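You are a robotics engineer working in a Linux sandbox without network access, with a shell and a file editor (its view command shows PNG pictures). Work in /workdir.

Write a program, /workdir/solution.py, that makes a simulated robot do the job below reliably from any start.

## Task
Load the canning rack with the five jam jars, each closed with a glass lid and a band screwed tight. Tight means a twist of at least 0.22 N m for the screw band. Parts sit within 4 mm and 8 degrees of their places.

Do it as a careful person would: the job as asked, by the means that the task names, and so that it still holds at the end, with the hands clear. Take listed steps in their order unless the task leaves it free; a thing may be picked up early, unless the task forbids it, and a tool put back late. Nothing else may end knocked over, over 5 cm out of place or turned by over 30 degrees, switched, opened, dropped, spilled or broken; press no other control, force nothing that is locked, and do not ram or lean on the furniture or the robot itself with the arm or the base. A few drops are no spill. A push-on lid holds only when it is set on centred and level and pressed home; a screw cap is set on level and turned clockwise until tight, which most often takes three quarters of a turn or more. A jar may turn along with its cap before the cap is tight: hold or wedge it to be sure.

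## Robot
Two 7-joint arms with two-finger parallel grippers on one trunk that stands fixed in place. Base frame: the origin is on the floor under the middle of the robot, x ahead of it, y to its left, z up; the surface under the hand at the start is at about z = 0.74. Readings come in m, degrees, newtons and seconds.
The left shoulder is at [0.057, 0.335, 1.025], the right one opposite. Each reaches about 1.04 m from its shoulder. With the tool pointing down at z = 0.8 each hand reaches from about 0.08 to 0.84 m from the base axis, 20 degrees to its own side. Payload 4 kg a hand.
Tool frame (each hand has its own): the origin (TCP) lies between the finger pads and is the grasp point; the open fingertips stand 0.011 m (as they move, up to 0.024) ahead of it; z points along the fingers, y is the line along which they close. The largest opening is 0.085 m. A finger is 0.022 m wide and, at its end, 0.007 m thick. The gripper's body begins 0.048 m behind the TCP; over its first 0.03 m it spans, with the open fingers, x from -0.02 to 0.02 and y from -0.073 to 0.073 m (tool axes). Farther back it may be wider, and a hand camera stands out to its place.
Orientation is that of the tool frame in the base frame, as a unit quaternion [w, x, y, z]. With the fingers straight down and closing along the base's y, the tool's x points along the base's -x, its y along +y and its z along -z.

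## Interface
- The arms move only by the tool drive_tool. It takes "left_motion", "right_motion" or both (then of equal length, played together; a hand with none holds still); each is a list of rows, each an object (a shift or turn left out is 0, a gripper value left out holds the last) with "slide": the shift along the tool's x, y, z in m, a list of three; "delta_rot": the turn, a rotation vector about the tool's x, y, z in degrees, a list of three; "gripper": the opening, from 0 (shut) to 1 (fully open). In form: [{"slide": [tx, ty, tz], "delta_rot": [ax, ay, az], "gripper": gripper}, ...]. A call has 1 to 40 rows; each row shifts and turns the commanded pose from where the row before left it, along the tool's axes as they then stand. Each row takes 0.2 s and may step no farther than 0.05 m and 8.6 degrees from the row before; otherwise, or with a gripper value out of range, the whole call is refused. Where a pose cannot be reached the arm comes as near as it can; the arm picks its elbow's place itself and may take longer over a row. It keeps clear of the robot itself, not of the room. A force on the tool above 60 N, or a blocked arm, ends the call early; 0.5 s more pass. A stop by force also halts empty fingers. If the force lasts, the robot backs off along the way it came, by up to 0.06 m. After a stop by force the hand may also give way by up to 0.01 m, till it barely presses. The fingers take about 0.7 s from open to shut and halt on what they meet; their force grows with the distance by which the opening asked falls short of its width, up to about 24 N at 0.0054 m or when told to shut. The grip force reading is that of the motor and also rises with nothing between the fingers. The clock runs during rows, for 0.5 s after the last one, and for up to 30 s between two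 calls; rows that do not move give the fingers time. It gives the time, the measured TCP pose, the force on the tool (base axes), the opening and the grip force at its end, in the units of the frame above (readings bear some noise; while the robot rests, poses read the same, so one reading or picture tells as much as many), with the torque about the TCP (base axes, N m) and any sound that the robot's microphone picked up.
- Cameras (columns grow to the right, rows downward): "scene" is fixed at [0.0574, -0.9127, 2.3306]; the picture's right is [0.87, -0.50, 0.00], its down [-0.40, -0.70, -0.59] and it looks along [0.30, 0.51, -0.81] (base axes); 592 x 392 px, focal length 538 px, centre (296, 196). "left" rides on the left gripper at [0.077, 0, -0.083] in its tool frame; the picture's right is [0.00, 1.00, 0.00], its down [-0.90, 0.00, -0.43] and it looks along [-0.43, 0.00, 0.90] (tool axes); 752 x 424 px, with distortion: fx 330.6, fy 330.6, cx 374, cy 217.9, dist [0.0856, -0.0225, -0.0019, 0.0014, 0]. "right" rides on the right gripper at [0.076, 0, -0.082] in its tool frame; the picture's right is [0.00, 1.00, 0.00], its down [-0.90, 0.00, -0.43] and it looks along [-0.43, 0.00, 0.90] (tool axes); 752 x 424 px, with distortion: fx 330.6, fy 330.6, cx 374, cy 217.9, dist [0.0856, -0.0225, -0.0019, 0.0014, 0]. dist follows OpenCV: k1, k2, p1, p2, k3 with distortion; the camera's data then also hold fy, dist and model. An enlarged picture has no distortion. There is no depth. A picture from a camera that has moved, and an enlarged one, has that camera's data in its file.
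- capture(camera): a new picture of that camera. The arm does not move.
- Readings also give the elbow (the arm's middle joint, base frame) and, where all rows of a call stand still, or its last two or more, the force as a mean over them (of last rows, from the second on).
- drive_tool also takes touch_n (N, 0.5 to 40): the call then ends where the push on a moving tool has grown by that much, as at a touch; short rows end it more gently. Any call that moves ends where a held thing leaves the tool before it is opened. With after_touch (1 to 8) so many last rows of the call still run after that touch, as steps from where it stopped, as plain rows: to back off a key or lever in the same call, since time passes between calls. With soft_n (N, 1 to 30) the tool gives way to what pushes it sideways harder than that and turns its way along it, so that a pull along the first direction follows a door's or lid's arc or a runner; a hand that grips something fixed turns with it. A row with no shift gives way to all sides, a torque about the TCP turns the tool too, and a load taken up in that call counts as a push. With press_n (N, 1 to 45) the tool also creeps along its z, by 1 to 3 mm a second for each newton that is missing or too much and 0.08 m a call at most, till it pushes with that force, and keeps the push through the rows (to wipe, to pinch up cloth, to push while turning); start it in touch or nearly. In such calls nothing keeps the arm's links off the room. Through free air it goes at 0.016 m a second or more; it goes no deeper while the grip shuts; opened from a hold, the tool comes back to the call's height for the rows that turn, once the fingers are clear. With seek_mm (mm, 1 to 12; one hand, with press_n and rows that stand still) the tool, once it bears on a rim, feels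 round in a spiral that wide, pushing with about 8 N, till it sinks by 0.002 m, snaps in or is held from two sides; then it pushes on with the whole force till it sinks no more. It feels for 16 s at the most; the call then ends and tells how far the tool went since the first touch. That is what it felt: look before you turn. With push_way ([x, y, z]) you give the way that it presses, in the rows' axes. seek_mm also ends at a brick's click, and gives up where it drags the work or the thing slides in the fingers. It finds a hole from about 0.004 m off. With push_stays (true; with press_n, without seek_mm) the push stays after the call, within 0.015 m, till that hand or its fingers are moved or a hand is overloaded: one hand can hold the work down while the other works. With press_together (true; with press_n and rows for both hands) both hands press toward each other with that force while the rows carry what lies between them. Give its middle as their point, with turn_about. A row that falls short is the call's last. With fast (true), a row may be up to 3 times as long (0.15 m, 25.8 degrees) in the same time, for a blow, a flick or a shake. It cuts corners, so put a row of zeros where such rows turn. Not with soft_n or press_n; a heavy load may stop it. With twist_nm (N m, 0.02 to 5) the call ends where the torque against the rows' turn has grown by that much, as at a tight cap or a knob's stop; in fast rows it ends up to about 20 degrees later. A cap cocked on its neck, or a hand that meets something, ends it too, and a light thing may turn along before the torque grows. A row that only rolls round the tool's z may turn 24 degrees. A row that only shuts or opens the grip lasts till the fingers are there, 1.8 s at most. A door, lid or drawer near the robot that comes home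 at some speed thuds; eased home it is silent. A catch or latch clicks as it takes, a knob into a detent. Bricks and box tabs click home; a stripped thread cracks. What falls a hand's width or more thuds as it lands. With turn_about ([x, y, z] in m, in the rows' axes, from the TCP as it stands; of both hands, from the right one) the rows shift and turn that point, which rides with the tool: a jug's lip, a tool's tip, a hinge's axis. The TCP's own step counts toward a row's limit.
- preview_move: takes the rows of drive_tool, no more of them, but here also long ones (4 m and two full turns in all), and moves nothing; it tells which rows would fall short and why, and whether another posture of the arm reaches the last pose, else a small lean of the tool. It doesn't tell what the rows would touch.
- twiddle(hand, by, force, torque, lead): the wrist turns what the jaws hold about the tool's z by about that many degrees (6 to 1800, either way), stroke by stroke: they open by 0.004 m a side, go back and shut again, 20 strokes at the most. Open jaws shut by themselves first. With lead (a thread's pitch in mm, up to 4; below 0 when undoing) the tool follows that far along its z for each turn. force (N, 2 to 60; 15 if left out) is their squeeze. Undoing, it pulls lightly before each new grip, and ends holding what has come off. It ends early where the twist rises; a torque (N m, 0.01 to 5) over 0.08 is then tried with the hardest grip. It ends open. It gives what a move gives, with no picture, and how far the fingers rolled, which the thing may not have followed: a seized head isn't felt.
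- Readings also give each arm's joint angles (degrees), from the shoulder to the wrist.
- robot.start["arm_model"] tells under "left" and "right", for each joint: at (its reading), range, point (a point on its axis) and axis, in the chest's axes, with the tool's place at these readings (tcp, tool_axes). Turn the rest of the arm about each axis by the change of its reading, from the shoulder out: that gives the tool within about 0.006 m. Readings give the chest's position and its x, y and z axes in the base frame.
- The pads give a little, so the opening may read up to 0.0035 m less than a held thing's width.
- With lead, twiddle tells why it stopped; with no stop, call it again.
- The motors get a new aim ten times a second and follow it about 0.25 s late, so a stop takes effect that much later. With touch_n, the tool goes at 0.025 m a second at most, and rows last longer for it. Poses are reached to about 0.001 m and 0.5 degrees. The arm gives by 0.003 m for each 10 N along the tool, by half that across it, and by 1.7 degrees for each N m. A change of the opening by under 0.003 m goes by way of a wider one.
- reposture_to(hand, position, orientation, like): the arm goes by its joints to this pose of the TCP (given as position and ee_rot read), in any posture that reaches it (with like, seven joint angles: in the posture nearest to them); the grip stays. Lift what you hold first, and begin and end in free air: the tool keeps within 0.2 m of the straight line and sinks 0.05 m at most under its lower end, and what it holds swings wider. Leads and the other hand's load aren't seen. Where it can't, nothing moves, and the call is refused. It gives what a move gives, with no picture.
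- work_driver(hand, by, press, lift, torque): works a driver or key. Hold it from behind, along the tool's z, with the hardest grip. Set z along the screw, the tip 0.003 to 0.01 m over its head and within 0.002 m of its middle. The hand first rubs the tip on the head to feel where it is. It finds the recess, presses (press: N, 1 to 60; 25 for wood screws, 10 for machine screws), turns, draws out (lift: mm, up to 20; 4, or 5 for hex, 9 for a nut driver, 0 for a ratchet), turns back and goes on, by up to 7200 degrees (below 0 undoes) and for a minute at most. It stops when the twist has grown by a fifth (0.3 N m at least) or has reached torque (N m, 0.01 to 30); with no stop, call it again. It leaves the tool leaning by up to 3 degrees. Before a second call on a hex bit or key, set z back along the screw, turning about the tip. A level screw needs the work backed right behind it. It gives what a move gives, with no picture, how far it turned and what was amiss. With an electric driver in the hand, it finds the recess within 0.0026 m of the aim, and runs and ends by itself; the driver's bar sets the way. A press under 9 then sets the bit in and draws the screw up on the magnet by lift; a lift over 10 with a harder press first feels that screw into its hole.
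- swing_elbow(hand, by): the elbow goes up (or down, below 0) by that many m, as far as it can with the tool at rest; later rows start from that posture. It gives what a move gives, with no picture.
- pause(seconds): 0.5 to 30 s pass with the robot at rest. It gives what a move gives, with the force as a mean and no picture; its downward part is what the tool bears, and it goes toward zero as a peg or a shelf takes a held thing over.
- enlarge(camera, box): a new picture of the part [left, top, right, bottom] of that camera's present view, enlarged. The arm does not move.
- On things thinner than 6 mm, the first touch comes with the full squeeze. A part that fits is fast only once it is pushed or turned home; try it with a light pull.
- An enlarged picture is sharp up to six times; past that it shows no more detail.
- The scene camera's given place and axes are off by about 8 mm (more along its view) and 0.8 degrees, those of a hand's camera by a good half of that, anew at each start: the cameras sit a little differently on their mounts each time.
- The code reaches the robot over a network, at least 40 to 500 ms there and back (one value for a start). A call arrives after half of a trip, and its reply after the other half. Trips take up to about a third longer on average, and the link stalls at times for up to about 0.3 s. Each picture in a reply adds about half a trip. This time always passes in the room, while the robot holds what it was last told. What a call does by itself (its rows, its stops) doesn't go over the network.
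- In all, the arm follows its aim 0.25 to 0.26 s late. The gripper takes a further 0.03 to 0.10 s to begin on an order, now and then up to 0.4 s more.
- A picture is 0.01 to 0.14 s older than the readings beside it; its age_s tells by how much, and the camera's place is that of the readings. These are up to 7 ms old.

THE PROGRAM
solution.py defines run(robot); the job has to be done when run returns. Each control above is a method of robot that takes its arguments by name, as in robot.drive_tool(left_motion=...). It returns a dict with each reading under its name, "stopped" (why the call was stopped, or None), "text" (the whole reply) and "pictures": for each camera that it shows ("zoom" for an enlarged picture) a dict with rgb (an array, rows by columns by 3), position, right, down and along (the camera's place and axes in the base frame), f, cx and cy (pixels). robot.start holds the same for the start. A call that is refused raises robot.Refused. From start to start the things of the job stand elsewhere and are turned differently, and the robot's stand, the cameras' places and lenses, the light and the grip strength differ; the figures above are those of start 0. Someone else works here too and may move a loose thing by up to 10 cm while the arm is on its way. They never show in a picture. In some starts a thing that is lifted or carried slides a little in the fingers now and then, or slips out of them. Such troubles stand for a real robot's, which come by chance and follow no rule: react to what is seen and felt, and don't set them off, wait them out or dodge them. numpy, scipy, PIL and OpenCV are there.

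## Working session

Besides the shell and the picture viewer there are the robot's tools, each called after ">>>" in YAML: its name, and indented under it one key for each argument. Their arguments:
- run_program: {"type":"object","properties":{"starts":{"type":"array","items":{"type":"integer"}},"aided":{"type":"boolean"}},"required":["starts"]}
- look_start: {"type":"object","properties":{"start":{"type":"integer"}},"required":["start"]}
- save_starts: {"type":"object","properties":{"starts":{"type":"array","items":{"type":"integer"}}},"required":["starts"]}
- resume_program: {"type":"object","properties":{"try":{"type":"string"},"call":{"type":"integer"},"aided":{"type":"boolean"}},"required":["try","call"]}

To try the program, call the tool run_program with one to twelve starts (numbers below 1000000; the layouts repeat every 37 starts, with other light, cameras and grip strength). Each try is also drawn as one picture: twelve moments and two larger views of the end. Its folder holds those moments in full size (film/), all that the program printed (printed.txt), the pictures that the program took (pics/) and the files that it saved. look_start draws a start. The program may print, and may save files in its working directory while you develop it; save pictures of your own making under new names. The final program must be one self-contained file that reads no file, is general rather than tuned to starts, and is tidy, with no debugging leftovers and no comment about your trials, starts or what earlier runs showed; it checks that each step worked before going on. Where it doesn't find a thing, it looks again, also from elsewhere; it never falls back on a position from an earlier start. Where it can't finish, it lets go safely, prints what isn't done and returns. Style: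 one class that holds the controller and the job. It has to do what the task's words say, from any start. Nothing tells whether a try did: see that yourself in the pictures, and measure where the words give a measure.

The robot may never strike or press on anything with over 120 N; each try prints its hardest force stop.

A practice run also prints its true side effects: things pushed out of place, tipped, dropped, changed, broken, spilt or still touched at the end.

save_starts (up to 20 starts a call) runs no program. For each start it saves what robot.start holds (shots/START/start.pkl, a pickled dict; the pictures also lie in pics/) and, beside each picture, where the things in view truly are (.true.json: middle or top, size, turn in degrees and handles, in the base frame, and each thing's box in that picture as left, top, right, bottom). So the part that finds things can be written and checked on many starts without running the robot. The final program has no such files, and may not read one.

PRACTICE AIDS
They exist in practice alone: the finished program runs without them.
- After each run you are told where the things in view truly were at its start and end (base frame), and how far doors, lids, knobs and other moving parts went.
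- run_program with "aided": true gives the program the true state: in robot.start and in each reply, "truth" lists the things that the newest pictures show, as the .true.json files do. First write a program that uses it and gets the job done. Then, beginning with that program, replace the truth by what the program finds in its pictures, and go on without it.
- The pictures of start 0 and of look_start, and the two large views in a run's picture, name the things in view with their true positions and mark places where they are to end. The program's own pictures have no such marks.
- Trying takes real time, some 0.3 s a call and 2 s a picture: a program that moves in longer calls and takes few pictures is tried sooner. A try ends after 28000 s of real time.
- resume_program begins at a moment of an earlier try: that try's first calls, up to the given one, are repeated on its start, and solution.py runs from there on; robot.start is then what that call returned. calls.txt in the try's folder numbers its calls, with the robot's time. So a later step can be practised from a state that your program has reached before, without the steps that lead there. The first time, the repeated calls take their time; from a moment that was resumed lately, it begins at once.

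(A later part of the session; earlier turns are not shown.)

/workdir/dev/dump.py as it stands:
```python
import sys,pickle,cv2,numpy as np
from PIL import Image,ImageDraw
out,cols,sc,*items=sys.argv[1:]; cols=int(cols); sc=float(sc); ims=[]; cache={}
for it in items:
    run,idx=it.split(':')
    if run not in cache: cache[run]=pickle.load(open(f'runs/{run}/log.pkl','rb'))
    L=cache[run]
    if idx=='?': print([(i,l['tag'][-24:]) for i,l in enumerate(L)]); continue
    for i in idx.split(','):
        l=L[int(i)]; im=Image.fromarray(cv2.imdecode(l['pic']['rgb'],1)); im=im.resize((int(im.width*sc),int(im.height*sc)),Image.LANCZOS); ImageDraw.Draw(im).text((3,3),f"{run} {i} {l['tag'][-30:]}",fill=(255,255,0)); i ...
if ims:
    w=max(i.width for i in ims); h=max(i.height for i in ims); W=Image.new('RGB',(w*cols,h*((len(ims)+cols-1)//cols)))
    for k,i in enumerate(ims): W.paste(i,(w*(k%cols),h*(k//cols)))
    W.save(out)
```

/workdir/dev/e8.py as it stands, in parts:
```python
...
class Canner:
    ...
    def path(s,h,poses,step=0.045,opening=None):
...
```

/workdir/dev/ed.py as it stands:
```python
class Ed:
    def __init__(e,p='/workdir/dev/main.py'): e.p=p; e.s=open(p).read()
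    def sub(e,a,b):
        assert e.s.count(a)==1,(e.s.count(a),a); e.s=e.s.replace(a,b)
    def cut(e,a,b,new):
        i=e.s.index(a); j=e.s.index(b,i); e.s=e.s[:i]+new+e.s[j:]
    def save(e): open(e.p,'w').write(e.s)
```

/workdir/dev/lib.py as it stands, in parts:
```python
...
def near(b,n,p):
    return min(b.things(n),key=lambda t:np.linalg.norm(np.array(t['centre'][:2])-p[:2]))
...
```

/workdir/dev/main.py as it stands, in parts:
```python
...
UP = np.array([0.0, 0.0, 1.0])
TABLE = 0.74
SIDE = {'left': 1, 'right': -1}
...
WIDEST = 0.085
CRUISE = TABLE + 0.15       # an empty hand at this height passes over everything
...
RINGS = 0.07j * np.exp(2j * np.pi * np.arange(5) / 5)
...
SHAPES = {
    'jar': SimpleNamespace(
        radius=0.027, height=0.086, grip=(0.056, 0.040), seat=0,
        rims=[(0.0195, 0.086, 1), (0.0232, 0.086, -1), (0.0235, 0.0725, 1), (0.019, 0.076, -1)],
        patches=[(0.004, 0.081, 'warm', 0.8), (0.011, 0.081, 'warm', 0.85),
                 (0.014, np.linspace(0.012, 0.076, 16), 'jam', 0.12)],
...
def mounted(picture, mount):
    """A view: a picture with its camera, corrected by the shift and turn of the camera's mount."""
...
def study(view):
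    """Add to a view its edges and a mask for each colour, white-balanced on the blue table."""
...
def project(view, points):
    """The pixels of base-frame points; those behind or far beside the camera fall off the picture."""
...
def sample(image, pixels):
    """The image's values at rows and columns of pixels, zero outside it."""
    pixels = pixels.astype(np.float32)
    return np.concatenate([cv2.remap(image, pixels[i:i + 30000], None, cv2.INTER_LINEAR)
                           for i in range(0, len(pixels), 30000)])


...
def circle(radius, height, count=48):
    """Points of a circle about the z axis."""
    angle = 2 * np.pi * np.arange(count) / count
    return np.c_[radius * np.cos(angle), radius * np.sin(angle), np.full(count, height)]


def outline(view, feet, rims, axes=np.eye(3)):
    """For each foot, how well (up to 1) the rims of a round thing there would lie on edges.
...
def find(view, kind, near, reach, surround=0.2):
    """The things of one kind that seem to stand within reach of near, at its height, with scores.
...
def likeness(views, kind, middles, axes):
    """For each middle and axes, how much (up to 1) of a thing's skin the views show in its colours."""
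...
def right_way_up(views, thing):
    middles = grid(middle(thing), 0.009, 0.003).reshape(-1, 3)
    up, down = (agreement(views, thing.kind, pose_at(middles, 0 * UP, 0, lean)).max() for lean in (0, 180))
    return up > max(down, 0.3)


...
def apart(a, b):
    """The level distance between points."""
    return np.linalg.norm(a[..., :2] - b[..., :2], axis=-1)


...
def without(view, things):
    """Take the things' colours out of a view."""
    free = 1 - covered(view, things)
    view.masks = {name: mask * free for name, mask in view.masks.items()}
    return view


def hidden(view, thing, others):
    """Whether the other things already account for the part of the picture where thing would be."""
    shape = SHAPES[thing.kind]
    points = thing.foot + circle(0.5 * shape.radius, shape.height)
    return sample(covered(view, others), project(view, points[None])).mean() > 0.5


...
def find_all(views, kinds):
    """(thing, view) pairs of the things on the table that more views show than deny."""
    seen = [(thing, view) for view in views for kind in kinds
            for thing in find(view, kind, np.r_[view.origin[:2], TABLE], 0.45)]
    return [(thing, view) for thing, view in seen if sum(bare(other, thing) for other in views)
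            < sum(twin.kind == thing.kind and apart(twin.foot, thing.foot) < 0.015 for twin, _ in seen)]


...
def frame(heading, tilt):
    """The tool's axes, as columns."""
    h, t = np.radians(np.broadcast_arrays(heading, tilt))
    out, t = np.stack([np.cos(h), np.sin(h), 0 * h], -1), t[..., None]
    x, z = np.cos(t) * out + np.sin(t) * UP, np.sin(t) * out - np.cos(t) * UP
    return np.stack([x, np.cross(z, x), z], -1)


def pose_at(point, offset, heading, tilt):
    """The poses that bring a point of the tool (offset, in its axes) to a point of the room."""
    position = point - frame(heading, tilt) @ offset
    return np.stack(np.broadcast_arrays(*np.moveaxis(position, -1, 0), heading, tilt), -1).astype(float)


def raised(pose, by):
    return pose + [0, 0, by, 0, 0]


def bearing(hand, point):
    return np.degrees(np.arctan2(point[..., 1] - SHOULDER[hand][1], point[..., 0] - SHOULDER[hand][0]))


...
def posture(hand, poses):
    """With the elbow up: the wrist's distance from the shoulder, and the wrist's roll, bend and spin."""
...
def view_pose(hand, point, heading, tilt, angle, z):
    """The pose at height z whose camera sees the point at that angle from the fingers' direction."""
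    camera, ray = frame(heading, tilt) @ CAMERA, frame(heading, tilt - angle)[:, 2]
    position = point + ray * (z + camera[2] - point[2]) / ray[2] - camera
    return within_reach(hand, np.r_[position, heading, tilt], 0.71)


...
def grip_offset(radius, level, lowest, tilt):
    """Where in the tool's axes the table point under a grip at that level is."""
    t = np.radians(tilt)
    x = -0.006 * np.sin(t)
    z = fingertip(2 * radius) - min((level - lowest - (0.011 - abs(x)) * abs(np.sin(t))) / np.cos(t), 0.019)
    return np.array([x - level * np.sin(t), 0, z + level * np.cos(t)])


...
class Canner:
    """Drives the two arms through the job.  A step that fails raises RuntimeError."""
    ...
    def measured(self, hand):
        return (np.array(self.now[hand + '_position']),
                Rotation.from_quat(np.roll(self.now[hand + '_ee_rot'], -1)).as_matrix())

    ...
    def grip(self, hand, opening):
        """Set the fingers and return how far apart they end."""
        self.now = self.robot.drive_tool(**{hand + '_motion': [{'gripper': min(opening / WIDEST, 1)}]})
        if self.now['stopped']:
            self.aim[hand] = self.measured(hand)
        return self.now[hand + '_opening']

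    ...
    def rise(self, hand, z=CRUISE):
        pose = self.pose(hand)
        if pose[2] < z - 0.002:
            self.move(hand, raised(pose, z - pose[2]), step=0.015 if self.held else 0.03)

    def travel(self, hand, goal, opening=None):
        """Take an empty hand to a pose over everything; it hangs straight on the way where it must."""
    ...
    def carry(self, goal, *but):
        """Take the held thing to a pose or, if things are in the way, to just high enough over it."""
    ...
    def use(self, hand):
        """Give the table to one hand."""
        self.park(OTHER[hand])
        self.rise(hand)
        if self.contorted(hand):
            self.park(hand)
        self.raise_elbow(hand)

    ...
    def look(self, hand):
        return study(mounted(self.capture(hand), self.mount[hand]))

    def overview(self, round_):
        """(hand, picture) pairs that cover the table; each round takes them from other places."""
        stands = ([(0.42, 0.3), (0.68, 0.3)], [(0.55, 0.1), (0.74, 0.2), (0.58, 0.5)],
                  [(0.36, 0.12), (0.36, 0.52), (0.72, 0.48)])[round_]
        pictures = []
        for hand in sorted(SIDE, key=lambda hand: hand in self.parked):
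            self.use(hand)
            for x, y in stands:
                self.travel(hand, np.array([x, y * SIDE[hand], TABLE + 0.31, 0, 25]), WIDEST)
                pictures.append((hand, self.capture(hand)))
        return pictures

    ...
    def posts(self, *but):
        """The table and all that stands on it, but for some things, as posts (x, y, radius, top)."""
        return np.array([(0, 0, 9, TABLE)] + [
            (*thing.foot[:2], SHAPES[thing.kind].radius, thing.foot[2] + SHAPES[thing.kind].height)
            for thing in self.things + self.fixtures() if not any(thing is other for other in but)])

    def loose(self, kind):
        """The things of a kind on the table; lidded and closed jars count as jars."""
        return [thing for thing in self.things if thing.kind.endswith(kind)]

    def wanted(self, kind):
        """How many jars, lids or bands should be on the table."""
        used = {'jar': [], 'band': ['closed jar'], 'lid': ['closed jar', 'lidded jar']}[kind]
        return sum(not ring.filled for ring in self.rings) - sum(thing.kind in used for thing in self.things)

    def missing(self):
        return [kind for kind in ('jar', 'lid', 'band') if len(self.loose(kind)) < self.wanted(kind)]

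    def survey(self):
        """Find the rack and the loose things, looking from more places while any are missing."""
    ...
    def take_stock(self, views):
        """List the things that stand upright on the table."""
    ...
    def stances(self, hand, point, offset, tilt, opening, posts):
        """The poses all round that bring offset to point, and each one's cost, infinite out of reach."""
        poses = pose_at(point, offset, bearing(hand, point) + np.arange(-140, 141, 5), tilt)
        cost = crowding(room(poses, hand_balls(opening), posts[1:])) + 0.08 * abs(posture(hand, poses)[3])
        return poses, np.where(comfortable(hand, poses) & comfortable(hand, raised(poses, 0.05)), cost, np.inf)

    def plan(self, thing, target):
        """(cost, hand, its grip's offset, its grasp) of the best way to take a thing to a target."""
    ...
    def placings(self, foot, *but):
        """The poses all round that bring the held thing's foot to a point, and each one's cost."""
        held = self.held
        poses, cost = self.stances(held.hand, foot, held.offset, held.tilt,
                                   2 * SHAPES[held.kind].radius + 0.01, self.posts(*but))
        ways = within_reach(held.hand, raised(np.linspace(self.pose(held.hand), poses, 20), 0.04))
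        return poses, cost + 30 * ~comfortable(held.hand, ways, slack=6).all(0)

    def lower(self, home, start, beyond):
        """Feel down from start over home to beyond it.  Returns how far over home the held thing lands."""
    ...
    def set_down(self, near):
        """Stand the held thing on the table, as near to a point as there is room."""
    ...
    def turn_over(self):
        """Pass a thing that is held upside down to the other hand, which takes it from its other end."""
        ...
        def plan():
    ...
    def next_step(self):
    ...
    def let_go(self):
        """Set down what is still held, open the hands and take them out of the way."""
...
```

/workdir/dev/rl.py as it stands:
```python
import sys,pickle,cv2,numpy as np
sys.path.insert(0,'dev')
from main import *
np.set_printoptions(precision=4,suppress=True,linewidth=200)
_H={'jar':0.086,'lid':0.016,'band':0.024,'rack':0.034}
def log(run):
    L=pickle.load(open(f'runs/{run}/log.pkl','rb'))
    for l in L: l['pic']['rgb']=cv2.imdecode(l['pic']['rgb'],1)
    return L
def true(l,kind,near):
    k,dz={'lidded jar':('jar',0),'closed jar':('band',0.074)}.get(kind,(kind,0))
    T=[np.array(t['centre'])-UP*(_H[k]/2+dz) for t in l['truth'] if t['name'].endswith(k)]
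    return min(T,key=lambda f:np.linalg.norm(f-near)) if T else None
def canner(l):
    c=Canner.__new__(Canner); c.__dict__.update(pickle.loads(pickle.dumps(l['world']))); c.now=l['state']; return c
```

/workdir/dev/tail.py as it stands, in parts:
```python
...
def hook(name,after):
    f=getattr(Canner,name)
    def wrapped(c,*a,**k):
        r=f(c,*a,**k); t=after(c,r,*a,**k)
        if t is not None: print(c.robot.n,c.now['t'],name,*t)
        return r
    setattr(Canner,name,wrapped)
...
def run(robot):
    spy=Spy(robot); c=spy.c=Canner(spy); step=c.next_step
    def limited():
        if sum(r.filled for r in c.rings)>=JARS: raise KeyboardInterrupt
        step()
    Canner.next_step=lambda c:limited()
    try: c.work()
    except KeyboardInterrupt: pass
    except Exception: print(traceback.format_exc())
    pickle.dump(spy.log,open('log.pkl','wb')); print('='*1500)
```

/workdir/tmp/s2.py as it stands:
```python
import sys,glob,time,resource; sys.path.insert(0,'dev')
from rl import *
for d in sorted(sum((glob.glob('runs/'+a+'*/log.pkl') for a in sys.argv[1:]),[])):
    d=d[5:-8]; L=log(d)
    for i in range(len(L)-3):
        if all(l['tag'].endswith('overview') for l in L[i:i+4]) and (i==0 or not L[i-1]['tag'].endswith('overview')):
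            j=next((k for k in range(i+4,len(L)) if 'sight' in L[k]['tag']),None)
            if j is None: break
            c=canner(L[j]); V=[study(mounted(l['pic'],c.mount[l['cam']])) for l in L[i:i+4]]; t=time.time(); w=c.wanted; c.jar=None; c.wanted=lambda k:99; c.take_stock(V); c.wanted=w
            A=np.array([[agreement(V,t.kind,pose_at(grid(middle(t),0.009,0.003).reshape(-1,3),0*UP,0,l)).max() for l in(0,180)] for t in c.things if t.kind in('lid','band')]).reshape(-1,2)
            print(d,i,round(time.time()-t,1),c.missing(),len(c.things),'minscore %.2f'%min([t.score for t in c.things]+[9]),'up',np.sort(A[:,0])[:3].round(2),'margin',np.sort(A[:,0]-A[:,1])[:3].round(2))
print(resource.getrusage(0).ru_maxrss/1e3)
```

View /workdir/tmp/a.png

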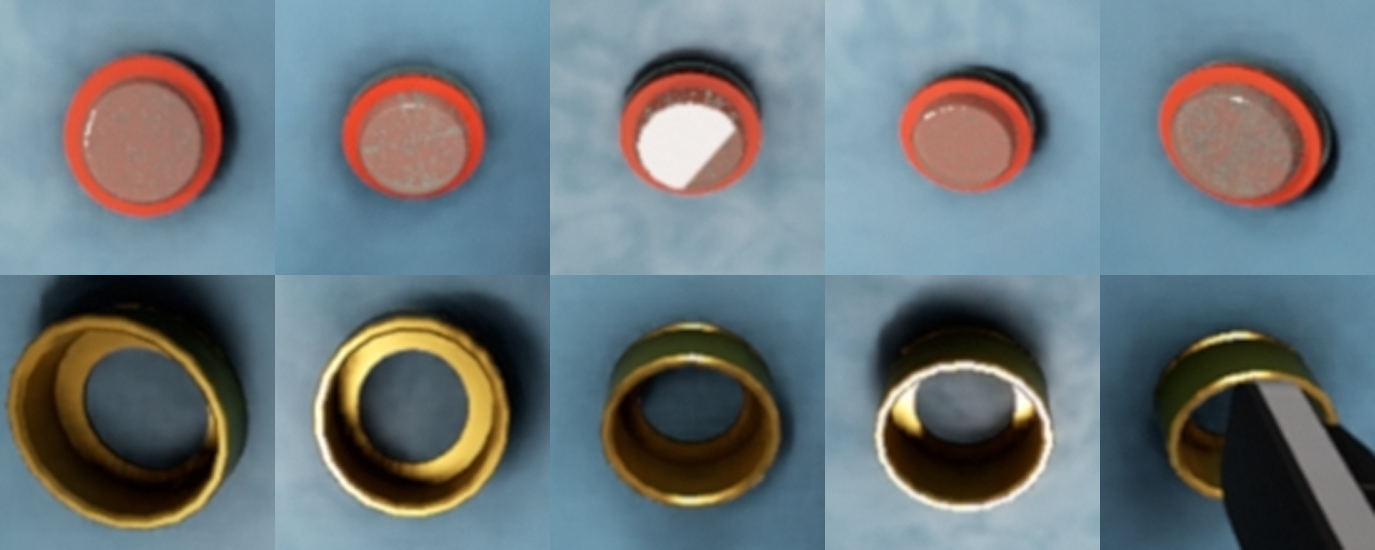

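```bash
cd /workdir && python - <<'E'
import sys; sys.path.insert(0,'dev')
from ed import Ed
e=Ed()
e.cut("def right_way_up(","def fit_fallen(","")
e.sub("""            if (thing.score > 0.5 and not hidden(view, thing, self.things + self.fixtures())
                    and (thing.kind.endswith('jar') or right_way_up(views, thing))):""","""            if thing.score > 0.5 and not hidden(view, thing, self.things + self.fixtures()):""")
e.sub("(0.015, 0.013, 'glass', 0.85)],","(0.015, 0.013, 'glass', 0.85), (0.02, 0.013, 'glass', 0.5)],")
e.sub("""    'lidded jar': SimpleNamespace(""","""    'upturned lid': SimpleNamespace(
        radius=0.023, height=0.016, grip=(0.005, 0.002), seat=0.079,
        rims=[(0.023, 0.0085, 0), (0.0175, 0.0155, 0)],
        patches=[(0.008, 0.016, 'glass', 0.7), (0.021, 0.0085, 'jam', 0.4)]),
    'upturned band': SimpleNamespace(
        radius=0.028, height=0.024, grip=(0.015, 0.004), seat=0.080,
        rims=[(0.0277, 0.024, 0), (0.0245, 0.024, 0), (0.017, 0.002, -1)],
        patches=[(0.026, 0.022, 'brass', 0.5), (0.008, 0, 'dim', 0.6)]),
    'lidded jar': SimpleNamespace(""")
e.sub("""                 rosy=(hue""","""                 gilt=(abs(hue - 66) < 34) & (saturation > 0.25) & (value > 0.15),
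                 rosy=(hue""")
e.sub("""        skin=[(0.027, 0.002, 0, 'brass'), (0.027, 0.022, 0, 'brass'), (0.02, 0.024, 1, 'brass'),""","""        skin=[(0.027, 0.002, 0, 'gilt'), (0.027, 0.022, 0, 'gilt'), (0.02, 0.024, 1, 'brass'),""")
e.sub("(0.027, 0.078, 0, 'brass'), (0.027, 0.096, 0, 'brass')","(0.027, 0.078, 0, 'gilt'), (0.027, 0.096, 0, 'gilt')")
e.sub('''"""A thing that lies anyhow near a point: its top is turned by lean toward heading."""''','''"""The thing that lies or leans near a point, with its axis."""''')
e.sub("""    return SimpleNamespace(kind=kind, foot=fit.x[:3] - axis""","""    if axis[2] < -0.2 and 'upturned ' + kind in SHAPES:
        kind, axis = 'upturned ' + kind, -axis
    return SimpleNamespace(kind=kind, foot=fit.x[:3] - axis""")
e.sub("def fit_fallen(",'''def suspects(views, colour):
    """The three places over the table where most views show a colour."""
    points = np.mgrid[0.26:0.96:0.01, -0.68:0.69:0.01, TABLE + 0.01:TABLE + 0.07:0.025].reshape(3, -1).T
    votes = 0
    for view in views:
        pixels = project(view, points[:, None] + circle(0.015, 0, 8))
        votes = votes + sample(view.masks[colour], pixels).mean(1) - sample(view.masks['bare'], pixels).mean(1)
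    for _ in range(3):
        if votes.max() > 1:
            yield points[votes.argmax()]
            votes[apart(points, points[votes.argmax()]) < 0.07] = 0


def fit_fallen(''')
e.sub("""        return ([SimpleNamespace(kind='rack', foot=np.r_[self.rack[:2], TABLE])] + self.rings
                + [SimpleNamespace(kind='closed jar', foot=ring.foot) for ring in self.rings if ring.filled])
""","""        return [SimpleNamespace(kind='rack', foot=np.r_[self.rack[:2], TABLE])] + self.rings + self.racked()
""")
e.sub("    def fixtures(self):","""    def racked(self):
        return [SimpleNamespace(kind='closed jar', foot=ring.foot) for ring in self.rings if ring.filled]

    def fixtures(self):""")
e.cut("        seen = [twin for z in heights","        return bool(seen)","""        name = thing.kind.removeprefix('upturned ')
        seen = [twin for z in heights for kind in (name, 'upturned ' + name) if kind in SHAPES
                for twin in find(view, kind, np.r_[thing.foot[:2], TABLE + z], 0.13)
                if twin.score > 0.45 and (apart(twin.foot, thing.foot) < 0.01 or not hidden(view, twin, others))]
        if seen:
            best = max(seen, key=lambda twin: twin.score - 2 * apart(twin.foot, thing.foot))
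            thing.kind, thing.foot = best.kind, best.foot
""")
e.sub("Update where a thing is from a view of it.","Update where a thing is, and which way up, from a view of it.")
e.sub("    def check_grip(self, view):",'''    def find_fallen(self, kind):
        """Look from three sides at what the survey left unexplained.  Returns the missing thing, or None."""
        known = self.things + self.racked()
        for point in suspects([without(view, known) for view in self.views], SHAPES[kind].skin[0][3]):
            hand = 'left' if point[1] > 0 else 'right'
            self.use(hand)
            views = []
            for side, angle in ((80, 30), (0, 10), (-80, 30)):
                self.travel(hand, view_pose(hand, point, bearing(hand, point) + side, 0, angle, CRUISE + 0.02), WIDEST)
                views.append(without(self.look(hand), known))
            thing = max((fit_fallen(views, name, point) for name in (kind, 'closed ' + kind) if name in SHAPES),
                        key=lambda thing: thing.score)
            if thing.score > 0.65:
                return thing
        return None

    def check_grip(self, view):''')
e.sub("    def easiest(self, kind, target):",'''    def plan_righting(self, thing):
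        """(cost, hand, its grasp, its tilt once the thing is upright) of the best way to stand a thing up."""
        shape, plans = SHAPES[thing.kind], []
        point = thing.foot + thing.axis * min(shape.grip[0], 0.055 + 0.03 * thing.axis[2])
        level = point[2] - TABLE
        for hand in SIDE:
            for tilt in range(-35, 61, 5):
                offset = grip_offset(shape.radius, level, max(level - 0.013, 0.002), tilt)
                grasps, cost = self.stances(hand, point - level * UP, offset, tilt, 2 * shape.radius + 0.02, self.posts())
                ahead, across, down = (thing.axis @ frame(grasps[:, 3], 0)).T
                upright = tilt + np.degrees(np.arctan2(ahead, -down))
                cost = np.where((abs(across) < 0.3) & (abs(upright - 14) < 50),
                                cost + 200 * abs(across) + 0.2 * abs(upright - 20), np.inf)
                plans.append((cost.min(), hand, grasps[cost.argmin()], upright[cost.argmin()]))
        return min(plans, key=lambda plan: plan[0])

    def easiest(self, kind, target):''')
e.sub("""            before, top = thing.foot, thing.foot[2] + SHAPES[thing.kind].height
""","""            kind, before, top = thing.kind, thing.foot, thing.foot[2] + SHAPES[thing.kind].height
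""")
e.sub("if apart(thing.foot, before) < 0.006:","if apart(thing.foot, before) < 0.006 and thing.kind == kind:")
e.sub("""        self.held = thing

""","""        self.held = thing
        if thing.kind.startswith('upturned'):
            self.turn_over()

""")
e.sub("Grip a thing so that it can be carried to a target.","Grip a thing, right way up, so that it can be carried to a target.")
e.cut("        for spot in spots[np.argsort(apart(spots, near))]:","        height = self.lower(home, np.clip","""        least, best = 200, None
        for spot in spots[np.argsort(apart(spots, near))]:
            if 100 * apart(spot, near) < least:
                poses, cost = self.placings(spot)
                if cost.min() + 100 * apart(spot, near) < least:
                    least, best = cost.min() + 100 * apart(spot, near), (spot, poses[cost.argmin()])
        if best is None:
            raise RuntimeError(f'there is no room to set the {held.kind} down')
        spot, pose = best
        self.carry(pose)
        self.check_grip(self.look(held.hand))
        home = pose_at(spot, held.offset, pose[3], held.tilt)
""")
e.sub("""        held, shape = self.held, SHAPES[self.held.kind]
        giver,""","""        held, kind = self.held, self.held.kind.removeprefix('upturned ')
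        shape = SHAPES[kind]
        giver,""")
e.sub("held.hand, held.offset, held.tilt = taker, offset, 0","held.kind, held.hand, held.offset, held.tilt = kind, taker, offset, 0")
e.sub("    def make_room(self):",'''    def stand_up(self, kind):
        """Find a missing thing that has fallen over and stand it up.  Returns whether that could be done."""
        thing = self.find_fallen(kind)
        if not thing:
            return False
        cost, hand, grasp, tilt = self.plan_righting(thing)
        if cost > 150:
            return False
        self.use(hand)
        self.travel(hand, raised(grasp, CRUISE - grasp[2]), 2 * SHAPES[kind].radius + 0.02)
        self.grasp(hand, thing, grasp)
        self.held, thing.tilt = thing, tilt
        self.rise(hand, CRUISE + 0.03)
        self.set_down(thing.foot)
        return True

    def make_room(self):''')
e.cut("        troubles, sure = 0, False","        for _ in range(2):",'''        """Survey and work by turns, until a survey shows the job done or rounds go by without progress."""
        fewest, idle = len(RINGS), 0
        while idle < 8:
            try:
                self.let_go()
                self.survey()
                if not self.wanted('jar'):
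                    break
                if not any(self.stand_up(kind) for kind in self.missing()):
                    while self.wanted('jar'):
                        self.next_step()
            except (RuntimeError, self.robot.Refused) as trouble:
                print(f'At {self.now["t"]} s: {trouble}')
            fewest, idle = min((fewest, idle + 1), (self.wanted('jar'), 0), key=lambda pair: pair[0])
''')
e.sub("""        pictures = []
        for round_ in range(3):""","""        pictures, self.views = [], []
        for round_ in range(3 if self.wanted('jar') else 0):""")
e.sub("self.views = [study(mounted(picture, self.mount[hand])) for hand, picture in pictures]","self.views += [study(mounted(picture, self.mount[hand]))\n                               for hand, picture in pictures[len(self.views):]]")
e.save()
E
cat > tmp/s1.py <<'E'
import sys,glob,time,resource; sys.path.insert(0,'dev')
from rl import *
L=log('019_start5'); c=canner(L[34]); c.jar=None
mk=lambda ls:[study(mounted(l['pic'],c.mount[l['cam']])) for l in ls]
for n in(28,34):
    V=mk(L[24:n]); c.take_stock(V); print(c.missing(),[(t.kind,t.foot[:2].round(3).tolist(),round(float(t.score),2)) for t in c.things])
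for k in c.missing(): print(k,list(suspects([without(v,c.things) for v in V],SHAPES[k].skin[0][3])))
for v in mk(L[34:40]): print([(t.kind,t.foot[:2].round(3).tolist(),round(float(t.score),2)) for k in('lid','band','upturned lid','upturned band') for t in find(v,k,np.array([.48,-.1,.74]),0.13) if t.score>0.45])
for kind,i,near in(('jar',40,(.32,.26,.77)),('band',43,(.39,-.41,.77))):
    V=[without(v,c.things) for v in mk(L[i:i+3])]; f=fit_fallen(V,kind,np.array(near)); print(f,c.plan_righting(f))
print(resource.getrusage(0).ru_maxrss/1e3)
E
python tmp/s1.py
sed -i '/ A=np.array/d; s/,.up.,np.sort.*/,[t.kind for t in c.things if "up" in t.kind])/' tmp/s2.py; python tmp/s2.py 014 015
```

```text
['jar', 'band'] [('jar', [0.529, 0.348], 0.81), ('jar', [0.411, 0.475], 0.8), ('jar', [0.439, 0.386], 0.78), ('jar', [0.662, 0.312], 0.75), ('lid', [0.761, 0.162], 0.76), ('lid', [0.732, -0.41], 0.75), ('lid', [0.836, -0.279], 0.72), ('lid', [0.36, -0.099], 0.7), ('lid', [0.729, -0.108], 0.67), ('band', [0.641, -0.259], 0.92), ('band', [0.585, -0.103], 0.86), ('band', [0.832, 0.059], 0.83), ('band', [0.479, -0.109], 0.61)]
['jar', 'band'] [('jar', [0.529, 0.348], 0.81), ('jar', [0.411, 0.475], 0.8), ('jar', [0.662, 0.314], 0.79), ('jar', [0.439, 0.386], 0.78), ('lid', [0.761, 0.161], 0.78), ('lid', [0.732, -0.41], 0.75), ('lid', [0.729, -0.109], 0.75), ('lid', [0.836, -0.278], 0.74), ('lid', [0.36, -0.099], 0.7), ('band', [0.641, -0.259], 0.92), ('band', [0.585, -0.103], 0.92), ('band', [0.832, 0.059], 0.85), ('band', [0.481, -0.099], 0.7)]
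jar [array([0.34, 0.25, 0.75]), array([0.95 , 0.04 , 0.775])]
band [array([ 0.38, -0.4 ,  0.75]), array([ 0.94 , -0.09 ,  0.775]), array([0.95 , 0.18 , 0.775])]
[('upturned lid', [0.359, -0.1], 0.82)]
[('lid', [0.356, -0.103], 0.62), ('band', [0.586, -0.103], 0.56), ('upturned lid', [0.359, -0.099], 0.79)]
[('lid', [0.361, -0.1], 0.71), ('band', [0.478, -0.105], 0.53), ('upturned lid', [0.359, -0.099], 0.82), ('upturned band', [0.479, -0.099], 0.78)]
[('lid', [0.357, -0.1], 0.61), ('band', [0.481, -0.097], 0.74), ('upturned lid', [0.359, -0.098], 0.77), ('upturned band', [0.479, -0.098], 0.83)]
[('lid', [0.359, -0.099], 0.72), ('band', [0.476, -0.089], 0.61), ('band', [0.583, -0.102], 0.48), ('upturned lid', [0.358, -0.099], 0.76), ('upturned band', [0.478, -0.097], 0.78)]
[('band', [0.585, -0.104], 0.87), ('band', [0.479, -0.098], 0.47)]
namespace(kind='jar', foot=array([0.2946, 0.2641, 0.7672]), axis=array([ 0.9546, -0.2977, -0.0056]), score=np.float64(0.9959647408487927)) (np.float64(14.624994674511074), 'left', array([  0.3491,   0.2472,   0.7768, -16.7361, -30.    ]), np.float64(60.31927383317222))
namespace(kind='band', foot=array([ 0.3711, -0.397 ,  0.7684]), axis=array([ 0.9843, -0.169 , -0.0514]), score=np.float64(0.8729051506809282)) (np.float64(12.31045361652788), 'right', array([  0.3882,  -0.4   ,   0.777 , -11.0986, -35.    ]), np.float64(57.9450859325614))
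376.216
014_start5 0 1.7 [] 15 minscore 0.70 []
015_start0 0 2.5 [] 15 minscore 0.71 []
015_start0 18 2.0 [] 15 minscore 0.70 []
015_start12 0 1.6 [] 15 minscore 0.73 []
015_start30 0 1.6 [] 15 minscore 0.69 []
015_start7 0 2.0 [] 15 minscore 0.70 []
015_start7 14 1.9 ['lid', 'band'] 13 minscore 0.62 []
015_start7 72 1.5 [] 5 minscore 0.67 []
015_start7 98 1.3 [] 3 minscore 0.75 []
587.112
```

```bash
cd /workdir && python - <<'E'
import sys; sys.path.insert(0,'dev')
from ed import Ed
e=Ed()
e.sub("(0.02, 0.013, 'glass', 0.5)]","(0.021, 0.0085, 'pale', 0.8)]")
e.sub("""                 rosy=(hue""","""                 pale=(hue > 20) | (saturation < 0.55),
                 rosy=(hue""")
e.sub("find_all(views, ['jar', 'lid', 'band', 'lidded jar', 'closed jar'])","find_all(views, [kind for kind in SHAPES if kind not in ('rack', 'ring')])")
e.sub("    scores = outline(view, feet, shape.rims)\n","    scores = np.concatenate([outline(view, feet[i:i + 1000], shape.rims) for i in range(0, len(feet), 1000)])\n")
e.save()
E
python tmp/s1.py | cut -c1-600
cat > tmp/s4.py <<'E'
import sys,glob,time,resource; sys.path.insert(0,'dev')
from rl import *
for d in sorted(sum((glob.glob('runs/'+a+'*/log.pkl') for a in sys.argv[1:]),[])):
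    L=log(d[5:-8]); M={}
    for l in L:
        if 'pick' not in l['tag']: continue
        k='lid' if 'put_lid' in l['tag'] else 'band' if 'put_band' in l['tag'] else None
        if not k: continue
        c=canner(l); v=study(mounted(l['pic'],l['mount'])); t=min(c.loose(k),key=lambda t:apart(t.foot,c.measured(l['cam'])[0]))
        M.setdefault(k,[]).append([round(float(max([0]+[f.score for f in find(v,kk,t.foot,0.015)])),2) for kk in(k,'upturned '+k)])
    print(d,{k:(np.min(x,0)[0],np.max(x,0)[1],np.min(np.array(x)@[1,-1]).round(2)) for k,x in M.items()})
E
python tmp/s4.py 014 015 | sed 's/np.float64//g'
```

```text
['jar', 'band'] [('jar', [0.529, 0.348], 0.81), ('jar', [0.411, 0.475], 0.8), ('jar', [0.439, 0.386], 0.78), ('jar', [0.662, 0.312], 0.75), ('lid', [0.761, 0.162], 0.76), ('lid', [0.732, -0.41], 0.75), ('lid', [0.836, -0.279], 0.72), ('upturned lid', [0.36, -0.1], 0.72), ('lid', [0.729, -0.108], 0.67), ('band', [0.641, -0.259], 0.92), ('band', [0.585, -0.103], 0.86), ('band', [0.832, 0.059], 0.83), ('upturned band', [0.48, -0.099], 0.81)]
['jar', 'band'] [('jar', [0.529, 0.348], 0.81), ('jar', [0.411, 0.475], 0.8), ('jar', [0.662, 0.314], 0.79), ('jar', [0.439, 0.386], 0.78), ('lid', [0.761, 0.161], 0.78), ('upturned lid', [0.361, -0.099], 0.75), ('lid', [0.732, -0.41], 0.75), ('lid', [0.729, -0.109], 0.75), ('lid', [0.836, -0.278], 0.74), ('band', [0.641, -0.259], 0.92), ('band', [0.585, -0.103], 0.92), ('band', [0.832, 0.059], 0.85), ('upturned band', [0.48, -0.099], 0.81)]
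jar [array([0.34, 0.25, 0.75]), array([0.95 , 0.04 , 0.775])]
band [array([ 0.38, -0.4 ,  0.75]), array([ 0.94 , -0.09 ,  0.775]), array([0.95 , 0.18 , 0.775])]
[('upturned lid', [0.359, -0.1], 0.82)]
[('lid', [0.356, -0.103], 0.62), ('band', [0.586, -0.103], 0.56), ('upturned lid', [0.359, -0.099], 0.79)]
[('lid', [0.357, -0.1], 0.55), ('band', [0.478, -0.105], 0.53), ('upturned lid', [0.359, -0.099], 0.82), ('upturned band', [0.479, -0.099], 0.78)]
[('band', [0.481, -0.097], 0.74), ('upturned lid', [0.359, -0.098], 0.77), ('upturned band', [0.479, -0.098], 0.83)]
[('band', [0.476, -0.089], 0.61), ('band', [0.583, -0.102], 0.48), ('upturned lid', [0.358, -0.099], 0.76), ('upturned band', [0.478, -0.097], 0.78)]
[('band', [0.585, -0.104], 0.87), ('band', [0.479, -0.098], 0.47)]
namespace(kind='jar', foot=array([0.2946, 0.2641, 0.7672]), axis=array([ 0.9546, -0.2977, -0.0056]), score=np.float64(0.9959647408487927)) (np.float64(14.624994674511074), 'left', array([  0.3491,   0.2472,   0.7768, -16.7361, -30.    ]), np.float64(60.31927383317222))
namespace(kind='band', foot=array([ 0.3711, -0.397 ,  0.7684]), axis=array([ 0.9843, -0.169 , -0.0514]), score=np.float64(0.8729051506809282)) (np.float64(12.31045361652788), 'right', array([  0.3882,  -0.4   ,   0.777 , -11.0986, -35.    ]), np.float64(57.9450859325614))
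290.304
runs/014_start5/log.pkl {'lid': ((0.68), (0.0), (0.68)), 'band': ((0.93), (0.52), (0.41))}
runs/014_start7/log.pkl {}
runs/015_start0/log.pkl {'lid': ((0.67), (0.0), (0.67)), 'band': ((0.87), (0.62), (0.25))}
runs/015_start12/log.pkl {'lid': ((0.68), (0.0), (0.68)), 'band': ((0.88), (0.58), (0.3))}
runs/015_start30/log.pkl {'lid': ((0.6), (0.0), (0.6)), 'band': ((0.89), (0.54), (0.39))}
runs/015_start7/log.pkl {'lid': ((0.74), (0.0), (0.74)), 'band': ((0.86), (0.57), (0.29))}
```

```bash
cd /workdir && cat > tmp/s5.py <<'E'
import sys,glob,time; sys.path.insert(0,'dev')
from rl import *
c=Canner.__new__(Canner); c.posts=lambda *a:np.array([(0,0,9,TABLE),(2,2,.01,TABLE)])
for kind in('closed jar',):
  for x in(.3,.4,.5,.6,.7,.8):
    row=[]
    for y in(0,.15,.3,.45,.6):
        row.append(''.join('.#'[int(c.plan_righting(SimpleNamespace(kind=kind,foot=np.array([x,y,TABLE+.027])-a*.05,axis=a))[0]>150)] for a in circle(1,0,12)))
    print(x,*row)
E
python tmp/s5.py; tail -3 runs/019_start5/calls.txt
python - <<'E'
import sys; sys.path.insert(0,'dev')
from ed import Ed
e=Ed('dev/tail.py')
e.sub("JARS=5","hook('find_fallen',lambda c,r,k:[k,r])\nhook('plan_righting',lambda c,r,t:[r])\nJARS=5")
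e.sub("pickle.dump(spy.log,open('log.pkl','wb')); print('='*1500)","pickle.dump(spy.log,open('log.pkl','wb')); print(' '*2100)")
e.save()
E
cat dev/main.py dev/tail.py > solution.py
```

```text
0.3 ............ ............ ....#....... ......#..... .......#....
0.4 ............ ............ ............ ......#..... .......#....
0.5 ............ ............ ............ ......#..... .......#....
0.6 #........... ...........# ............ ......#..... ###....#....
0.7 ###.......## ##........## ##........## ###...##...# ####...#...#
0.8 ###.......## ###.......## ####..#..### ####..#...## #####.....##
173 444.4 s capture
174 449.9 s drive_tool
175 450.3 s capture
```

>>> resume_program:
  try: "019_start5"
  call: 174
  aided: true

```text
start 5: the program ran to its end; ended at 1550 s after 446 calls; force stops 0; side effects: none; picture: runs/021_start5/film.png
truly, at the start (base frame, m): canning rack middle [0.532, 0.144, 0.757], turned 5.0 degrees; apricot jam jar middle [0.438, 0.386, 0.783], turned -12.0 degrees; glass jar lid middle [0.729, -0.11, 0.748], turned -51.0 degrees; apricot jam jar middle [0.661, 0.313, 0.783], turned 19.0 degrees; glass jar lid middle [0.442, -0.06, 0.748], turned -95.0 degrees; apricot jam jar middle [0.721, 0.507, 0.783], turned 96.0 degrees; glass jar lid middle [0.836, -0.28, 0.748], turned -169.0 degrees; apricot jam jar middle [0.529, 0.349, 0.783], turned 12.0 degrees; glass jar lid middle [0.761, 0.162, 0.748], turned -152.0 degrees; apricot jam jar middle [0.41, 0.476, 0.783], turned 98.0 degrees; glass jar lid middle [0.732, -0.412, 0.748], turned 8.0 degrees; screw band middle [0.641, -0.26, 0.752], turned 52.0 degrees; screw band middle [0.457, -0.243, 0.752], turned -149.0 degrees; screw band middle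 [0.727, 0.024, 0.752], turned 13.0 degrees; screw band middle [0.832, 0.059, 0.752], turned -96.0 degrees; screw band middle [0.585, -0.104, 0.752], turned 8.0 degrees
truly, at the end (base frame, m): 
, 0.0022, 0.9996]), score=np.float64(0.7307087823942898))
441 1533.4 plan_righting (np.float64(4.7030203097956065), 'right', array([ 0.3991, -0.3826,  0.7644,  2.0749,  0.    ]), np.float64(1.6552594975770307))
443 1544.8 move touch True [0.0, 0.9, 1.1] short 40.1
At 1544.8 s: the hand met something on its way down to the upturned band
Not done: 5 of the five jars are not closed and in the rack.
```

```bash
cd /workdir; grep -v -E "take_stock|inspect|ring True" runs/021_start5/printed.txt | sed 's/np.float64//g; s/array//g' | cut -c1-190 | head -24; python dev/dump.py tmp/a.png 2 1 '021_start5:?' | grep -o -E "\([0-9]+, '[^']*(fallen|set_down)'" | head -12 | tr '\n' ' '
```

```text
24 493.8 calibrate right [ 0.0053 -0.0047 -0.0001 -0.0006 -0.0019  0.0026] [0.5321 0.1448 0.0794] 
35 517.2 calibrate left [ 0.0021  0.002  -0.0045 -0.0091  0.0036  0.0011] [0.5324 0.1436 0.0837] 
64 600.2 reposture left [0.38 0.58 0.97 0.   0.  ] [-36.7, 17.5, 1.8, 100.2, -0.3, 62.3, 38.7]
70 610.1 find_fallen jar namespace(kind='jar', foot=([0.2943, 0.265 , 0.7655]), axis=([ 0.952 , -0.3058,  0.0162]), score=(1.0006145606715857))
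70 610.1 plan_righting ((16.373526760963536), 'left', ([  0.3493,   0.2474,   0.7763, -16.6841, -30.    ]), (59.072308022913745))
76 629.9 take_hold left jar [  0.3493   0.2474   0.7763 -16.6841 -30.    ] 0.0536 [0.2, -0.2, 1.2] [26.2, 46.5, 15.1, 104.9, -10.0, 60.7, 11.1] [ 0.46  0.   59.9   0.  ]
79 637.6 check_grip 0 [-0.0448 -0.      0.0391] 59.1 
84 646.5 move touch True [-1.6, 0.1, -2.7] short 20.3
121 730.4 reposture left [0.38 0.58 0.97 0.   0.  ] [-36.7, 17.8, 1.8, 99.9, -0.5, 62.4, 38.6]
133 763.9 find_fallen band namespace(kind='upturned band', foot=([ 0.3668, -0.3998,  0.7628]), axis=([-0.0369, -0.0211,  0.9991]), score=(0.7322022489034534))
133 763.9 plan_righting ((7.924082473678727), 'right', ([ 0.3662, -0.4001,  0.7845, 28.1138,  0.    ]), (-2.432875422968494))
At 779.2 s: the fingers did not close on the upturned band
183 883.4 find_fallen band namespace(kind='band', foot=([ 0.4018, -0.3927,  0.7691]), axis=([0.0232, 0.0065, 0.9997]), score=(0.7031381311042226))
183 883.4 plan_righting ((4.801261491351903), 'left', ([  0.4016,  -0.3916,   0.7934, -64.6238,  20.    ]), (20.234075094854113))
At 905.4 s: the fingers did not close on the band
234 1015.0 find_fallen band namespace(kind='upturned band', foot=([ 0.3806, -0.3584,  0.7585]), axis=([-0.0016,  0.013 ,  0.9999]), score=(0.7237887434852387))
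234 1015.0 plan_righting ((0.9594361109090507), 'left', ([  0.38  ,  -0.3571,   0.7828, -64.9793,  20.    ]), (19.284656184082756))
238 1034.6 move touch True [-0.6, 0.6, 1.9] short 15.5
At 1034.6 s: the hand met something on its way down to the upturned band
285 1144.6 find_fallen band namespace(kind='upturned band', foot=([ 0.3797, -0.3604,  0.7592]), axis=([-0.0172,  0.0261,  0.9995]), score=(0.7168965981458357))
285 1144.6 plan_righting ((1.273644592608562), 'left', ([  0.3789,  -0.3589,   0.7834, -65.1135,  20.    ]), (18.231379445023222))
289 1166.2 move touch True [0.1, 0.9, -0.8] short 7.0
At 1166.2 s: the hand met something on its way down to the upturned band
335 1271.2 find_fallen band namespace(kind='upturned band', foot=([ 0.3755, -0.3656,  0.7681]), axis=([-0.0612, -0.0004,  0.9981]), score=(0.7413017028453206))
(26, 'pr>/stand_up/find_fallen' (27, 'pr>/stand_up/find_fallen' (28, 'pr>/stand_up/find_fallen' (29, 'nexpr>/stand_up/set_down' (47, 'pr>/stand_up/find_fallen' (48, 'pr>/stand_up/find_fallen' (49, 'pr>/stand_up/find_fallen' (67, 'pr>/stand_up/find_fallen' (68, 'pr>/stand_up/find_fallen' (69, 'pr>/stand_up/find_fallen' (87, 'pr>/stand_up/find_fallen' (88, 'pr>/stand_up/find_fallen' 
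```

```bash
cd /workdir && python - <<'E'
import sys; sys.path.insert(0,'dev')
from ed import Ed
e=Ed()
e.cut("def likeness(","def suspects(",'''def likeness(views, shape, poses):
    """How well the views' colours and edges suit each pose (x, y, z of the middle, heading, lean)."""
    axes = frame(poses[:, 3], 180 - poses[:, 4])
    feet = poses[:, :3] - axes[..., 2] * shape.height / 2
    total = count = 0
    for radius, height, facing, colour in shape.skin:
        points = feet[:, None] + circle(radius, height) @ axes.swapaxes(-1, -2)
        normals = circle(1 - abs(facing), facing) @ axes.swapaxes(-1, -2)
        for view in views:
            rays = view.origin - points
            shown = np.sum(rays * normals, 2) > 0.6 * abs(facing) * np.linalg.norm(rays, axis=2)
            total = total + np.sum(shown * sample(view.masks[colour], project(view, points)), 1)
            count = count + shown.sum(1)
    return total / (count + 20) + 0.3 * np.mean([outline(view, feet, shape.rims, axes) for view in views], 0)


''')
e.cut("    bounds = [(near[0] - 0.04","    axis = frame(fit.x[3]","""    box = [(near[0] - 0.035, near[0] + 0.035), (near[1] - 0.035, near[1] + 0.035), (TABLE, near[2] + 0.04)]
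    fit = min((differential_evolution(lambda x: -likeness(views, SHAPES[kind], x.T), box + [headings, leans], seed=0,
                                      maxiter=80, tol=0.003, polish=False, updating='deferred', vectorized=True)
               for headings in ((-200, 20), (-20, 200)) for leans in ((-10, 65), (60, 120), (115, 190))),
              key=lambda fit: fit.fun)
""")
e.save()
E
cat > tmp/s6.py <<'E'
import sys,glob,time; sys.path.insert(0,'dev')
from rl import *
L=log(sys.argv[1]); I=[i for i,l in enumerate(L) if l['tag'].endswith('fallen')][::3]
for i in I:
    c=canner(L[i]); V=[without(study(mounted(l['pic'],l['mount'])),c.things+c.racked()) for l in L[i:i+3]]
    k=sys.argv[2+min(I.index(i),len(sys.argv)-3)]; p=next(suspects(V,SHAPES[k].skin[0][3])); t=time.time(); f=fit_fallen(V,k,p); print(i,p,f.kind,f.foot,f.axis,round(f.score,2),round(time.time()-t,1))
E
python tmp/s6.py 021_start5 jar band
```

```text
26 [0.34  0.24  0.775] jar [0.2943 0.2646 0.7662] [ 0.9535 -0.3012  0.0083] 1.0 4.8
47 [ 0.38 -0.4   0.75] band [ 0.3708 -0.397   0.7682] [ 0.9801 -0.1985 -0.0063] 0.95 4.5
67 [ 0.38  -0.38   0.775] band [ 0.3724 -0.3701  0.7666] [ 0.7272 -0.6864  0.0088] 0.91 4.2
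87 [ 0.4   -0.35   0.775] band [ 0.3857 -0.3525  0.7665] [ 0.8937 -0.4484  0.0178] 0.9 4.9
107 [ 0.39 -0.36  0.75] band [ 0.3845 -0.3549  0.7666] [ 0.8875 -0.4599  0.0306] 0.91 4.9
127 [ 0.38 -0.37  0.75] band [ 0.3759 -0.363   0.7667] [ 0.9277 -0.3731  0.0136] 0.92 4.1
147 [ 0.39  -0.35   0.775] band [ 0.3766 -0.3354  0.7665] [ 0.9985 -0.0416 -0.0349] 0.89 4.0
167 [ 0.38  -0.36   0.775] band [ 0.3713 -0.3651  0.7655] [0.9138 0.4057 0.0192] 0.88 4.3
```

```bash
cd /workdir && python - <<'E'
import sys; sys.path.insert(0,'dev')
from rl import *
for x,y in [(0.42, 0.3), (0.68, 0.3),(0.55, 0.1), (0.74, 0.2), (0.58, 0.5),(0.36, 0.12), (0.36, 0.52), (0.72, 0.48),(0.36,0.335),(0.42,0.05),(0.42,0.55)]: print(x,y,np.round(posture('left',np.array([x,y,TABLE+.31,0,25])),2))
L=log('021_start5'); print([l['state'][l['cam']+'_joint angles'] for l in L[20:26]])
E
```

```text
0.42 0.3 [  0.39   5.14  44.66 -11.44]
0.68 0.3 [ 0.58  2.18 51.96 -5.03]
0.55 0.1 [  0.53  16.87  52.44 -40.93]
0.74 0.2 [  0.65   6.62  60.53 -15.76]
0.58 0.5 [  0.52 -12.42  49.64  28.99]
0.36 0.12 [  0.41  23.83  54.73 -62.84]
0.36 0.52 [  0.4  -22.65  53.46  58.19]
0.72 0.48 [ 0.63 -7.48 58.64 17.78]
0.36 0.335 [ 0.35 -0.   47.29 -0.  ]
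0.42 0.05 [  0.48  23.39  55.63 -61.77]
0.42 0.55 [  0.44 -21.45  51.74  53.68]
[[-42.0, -16.0, -74.0, 112.5, -1.6, 50.8, -33.4], [-23.5, -6.0, 23.0, 117.2, -20.2, 52.6, 56.7], [-10.0, 35.0, 11.7, 63.0, -16.1, 59.8, 23.4], [26.3, -2.5, -22.2, 114.0, 22.0, 53.6, -59.5], [32.2, -20.6, 59.9, 118.0, 7.7, 50.6, 25.9], [137.6, -41.8, 127.8, 64.0, 33.3, 62.4, -3.4]]
```

```bash
cd /workdir && python - <<'E'
import sys; sys.path.insert(0,'dev')
from ed import Ed
e=Ed()
e.sub("[(0.36, 0.12), (0.36, 0.52), (0.72, 0.48)]","[(0.44, 0.08), (0.72, 0.48), (0.44, 0.55)]")
e.save()
from rl import *
L=log('021_start5'); print([l['state'][l['cam']+'_joint angles'] for l in L[:4]])
E
cat dev/main.py dev/tail.py > solution.py
```

```text
[[-29.2, -9.1, -30.4, 118.1, -5.3, 45.0, 0.8], [-15.2, 29.2, -31.6, 77.5, 24.3, 53.4, -20.3], [-13.5, -8.1, -17.8, 117.8, -0.4, 45.3, -4.8], [-8.2, 27.3, -18.4, 76.9, 13.9, 52.6, -12.7]]
```

>>> resume_program:
  try: "019_start5"
  call: 174
  aided: true

```text
start 5: the program ran to its end; ended at 2072 s after 735 calls; force stops 0; side effects: none; picture: runs/022_start5/film.png
truly, at the start (base frame, m): canning rack middle [0.532, 0.144, 0.757], turned 5.0 degrees; apricot jam jar middle [0.438, 0.386, 0.783], turned -12.0 degrees; glass jar lid middle [0.729, -0.11, 0.748], turned -51.0 degrees; apricot jam jar middle [0.661, 0.313, 0.783], turned 19.0 degrees; glass jar lid middle [0.442, -0.06, 0.748], turned -95.0 degrees; apricot jam jar middle [0.721, 0.507, 0.783], turned 96.0 degrees; glass jar lid middle [0.836, -0.28, 0.748], turned -169.0 degrees; apricot jam jar middle [0.529, 0.349, 0.783], turned 12.0 degrees; glass jar lid middle [0.761, 0.162, 0.748], turned -152.0 degrees; apricot jam jar middle [0.41, 0.476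, 0.783], turned 98.0 degrees; glass jar lid middle [0.732, -0.412, 0.748], turned 8.0 degrees; screw band middle [0.641, -0.26, 0.752], turned 52.0 degrees; screw band middle [0.457, -0.243, 0.752], turned -149.0 degrees; screw band middle [0.727, 0.024, 0.752], turned 13.0 degrees; screw band middle [0.832, 0.059, 0.752], turned -96.0 degrees; screw band middle [0.585, -0.104, 0.752], turned 8.0 degrees
truly, at the end (base frame, m): canning rack middle [0.532, 0.144, 0.757], turned 5.0 degrees; apricot jam jar middle [0.494, 0.084, 0.788], turned -57.0 degrees; glass jar lid middle [0.495, 0.083, 0.832], turned -63.0 degrees; apricot jam jar middle [0.526, 0.213, 0.788], turned -23.0 degrees; glass jar lid middle [0.597, 0.17, 0.832], turned 93.0 degrees; apricot jam jar middle [0.597, 0.17, 0.788], turned 72.0 degrees; glass jar lid middle [0.462, 0.158, 0.832], turned -127.0 degrees; apricot jam jar middle [0.579, 0.092, 0.788], turned -72.0 degrees; glass jar lid middle [0.579, 0.093, 0.832], turned 138.0 degrees; apricot jam jar middle [0.463, 0.159, 0.788], turned 34.0 degrees; glass jar lid middle [0.526, 0.214, 0.832], turned 59.0 degrees; screw band middle [0.526, 0.213, 0.831], turned 131.0 degrees; screw band middle [0.597, 0.17, 0.831], turned 109.0 degrees; screw band middle [0.494, 0.084, 0.831], turned -123.0 degrees; screw band middle [0.463, 0.159, 0.831], turned 159.0 degrees; screw band middle [0.579, 0.092, 0.831], turned 6.0 degrees
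] tilt 0 yaw 159.0
726 2055.0 move touch True [0.2, 1.1, -3.0] short 11.8
727 2056.0 put closed jar [ 0.4641  0.1616  0.8354 75.5662  0.    ] dz 2.1 err [0.8 3.2 2.1] tilt 0 yaw 158.0 [1.8, 3.1, -3.9]
733 2067.6 locate ring True [0.5268 0.2132 0.745 ] err [ 0.5 -0.5  0. ] tilt 0 yaw 5.0
733 2067.6 inspect_rack [True, True, True, True, True]
Done: five jars are closed tight and stand in the rack.
```

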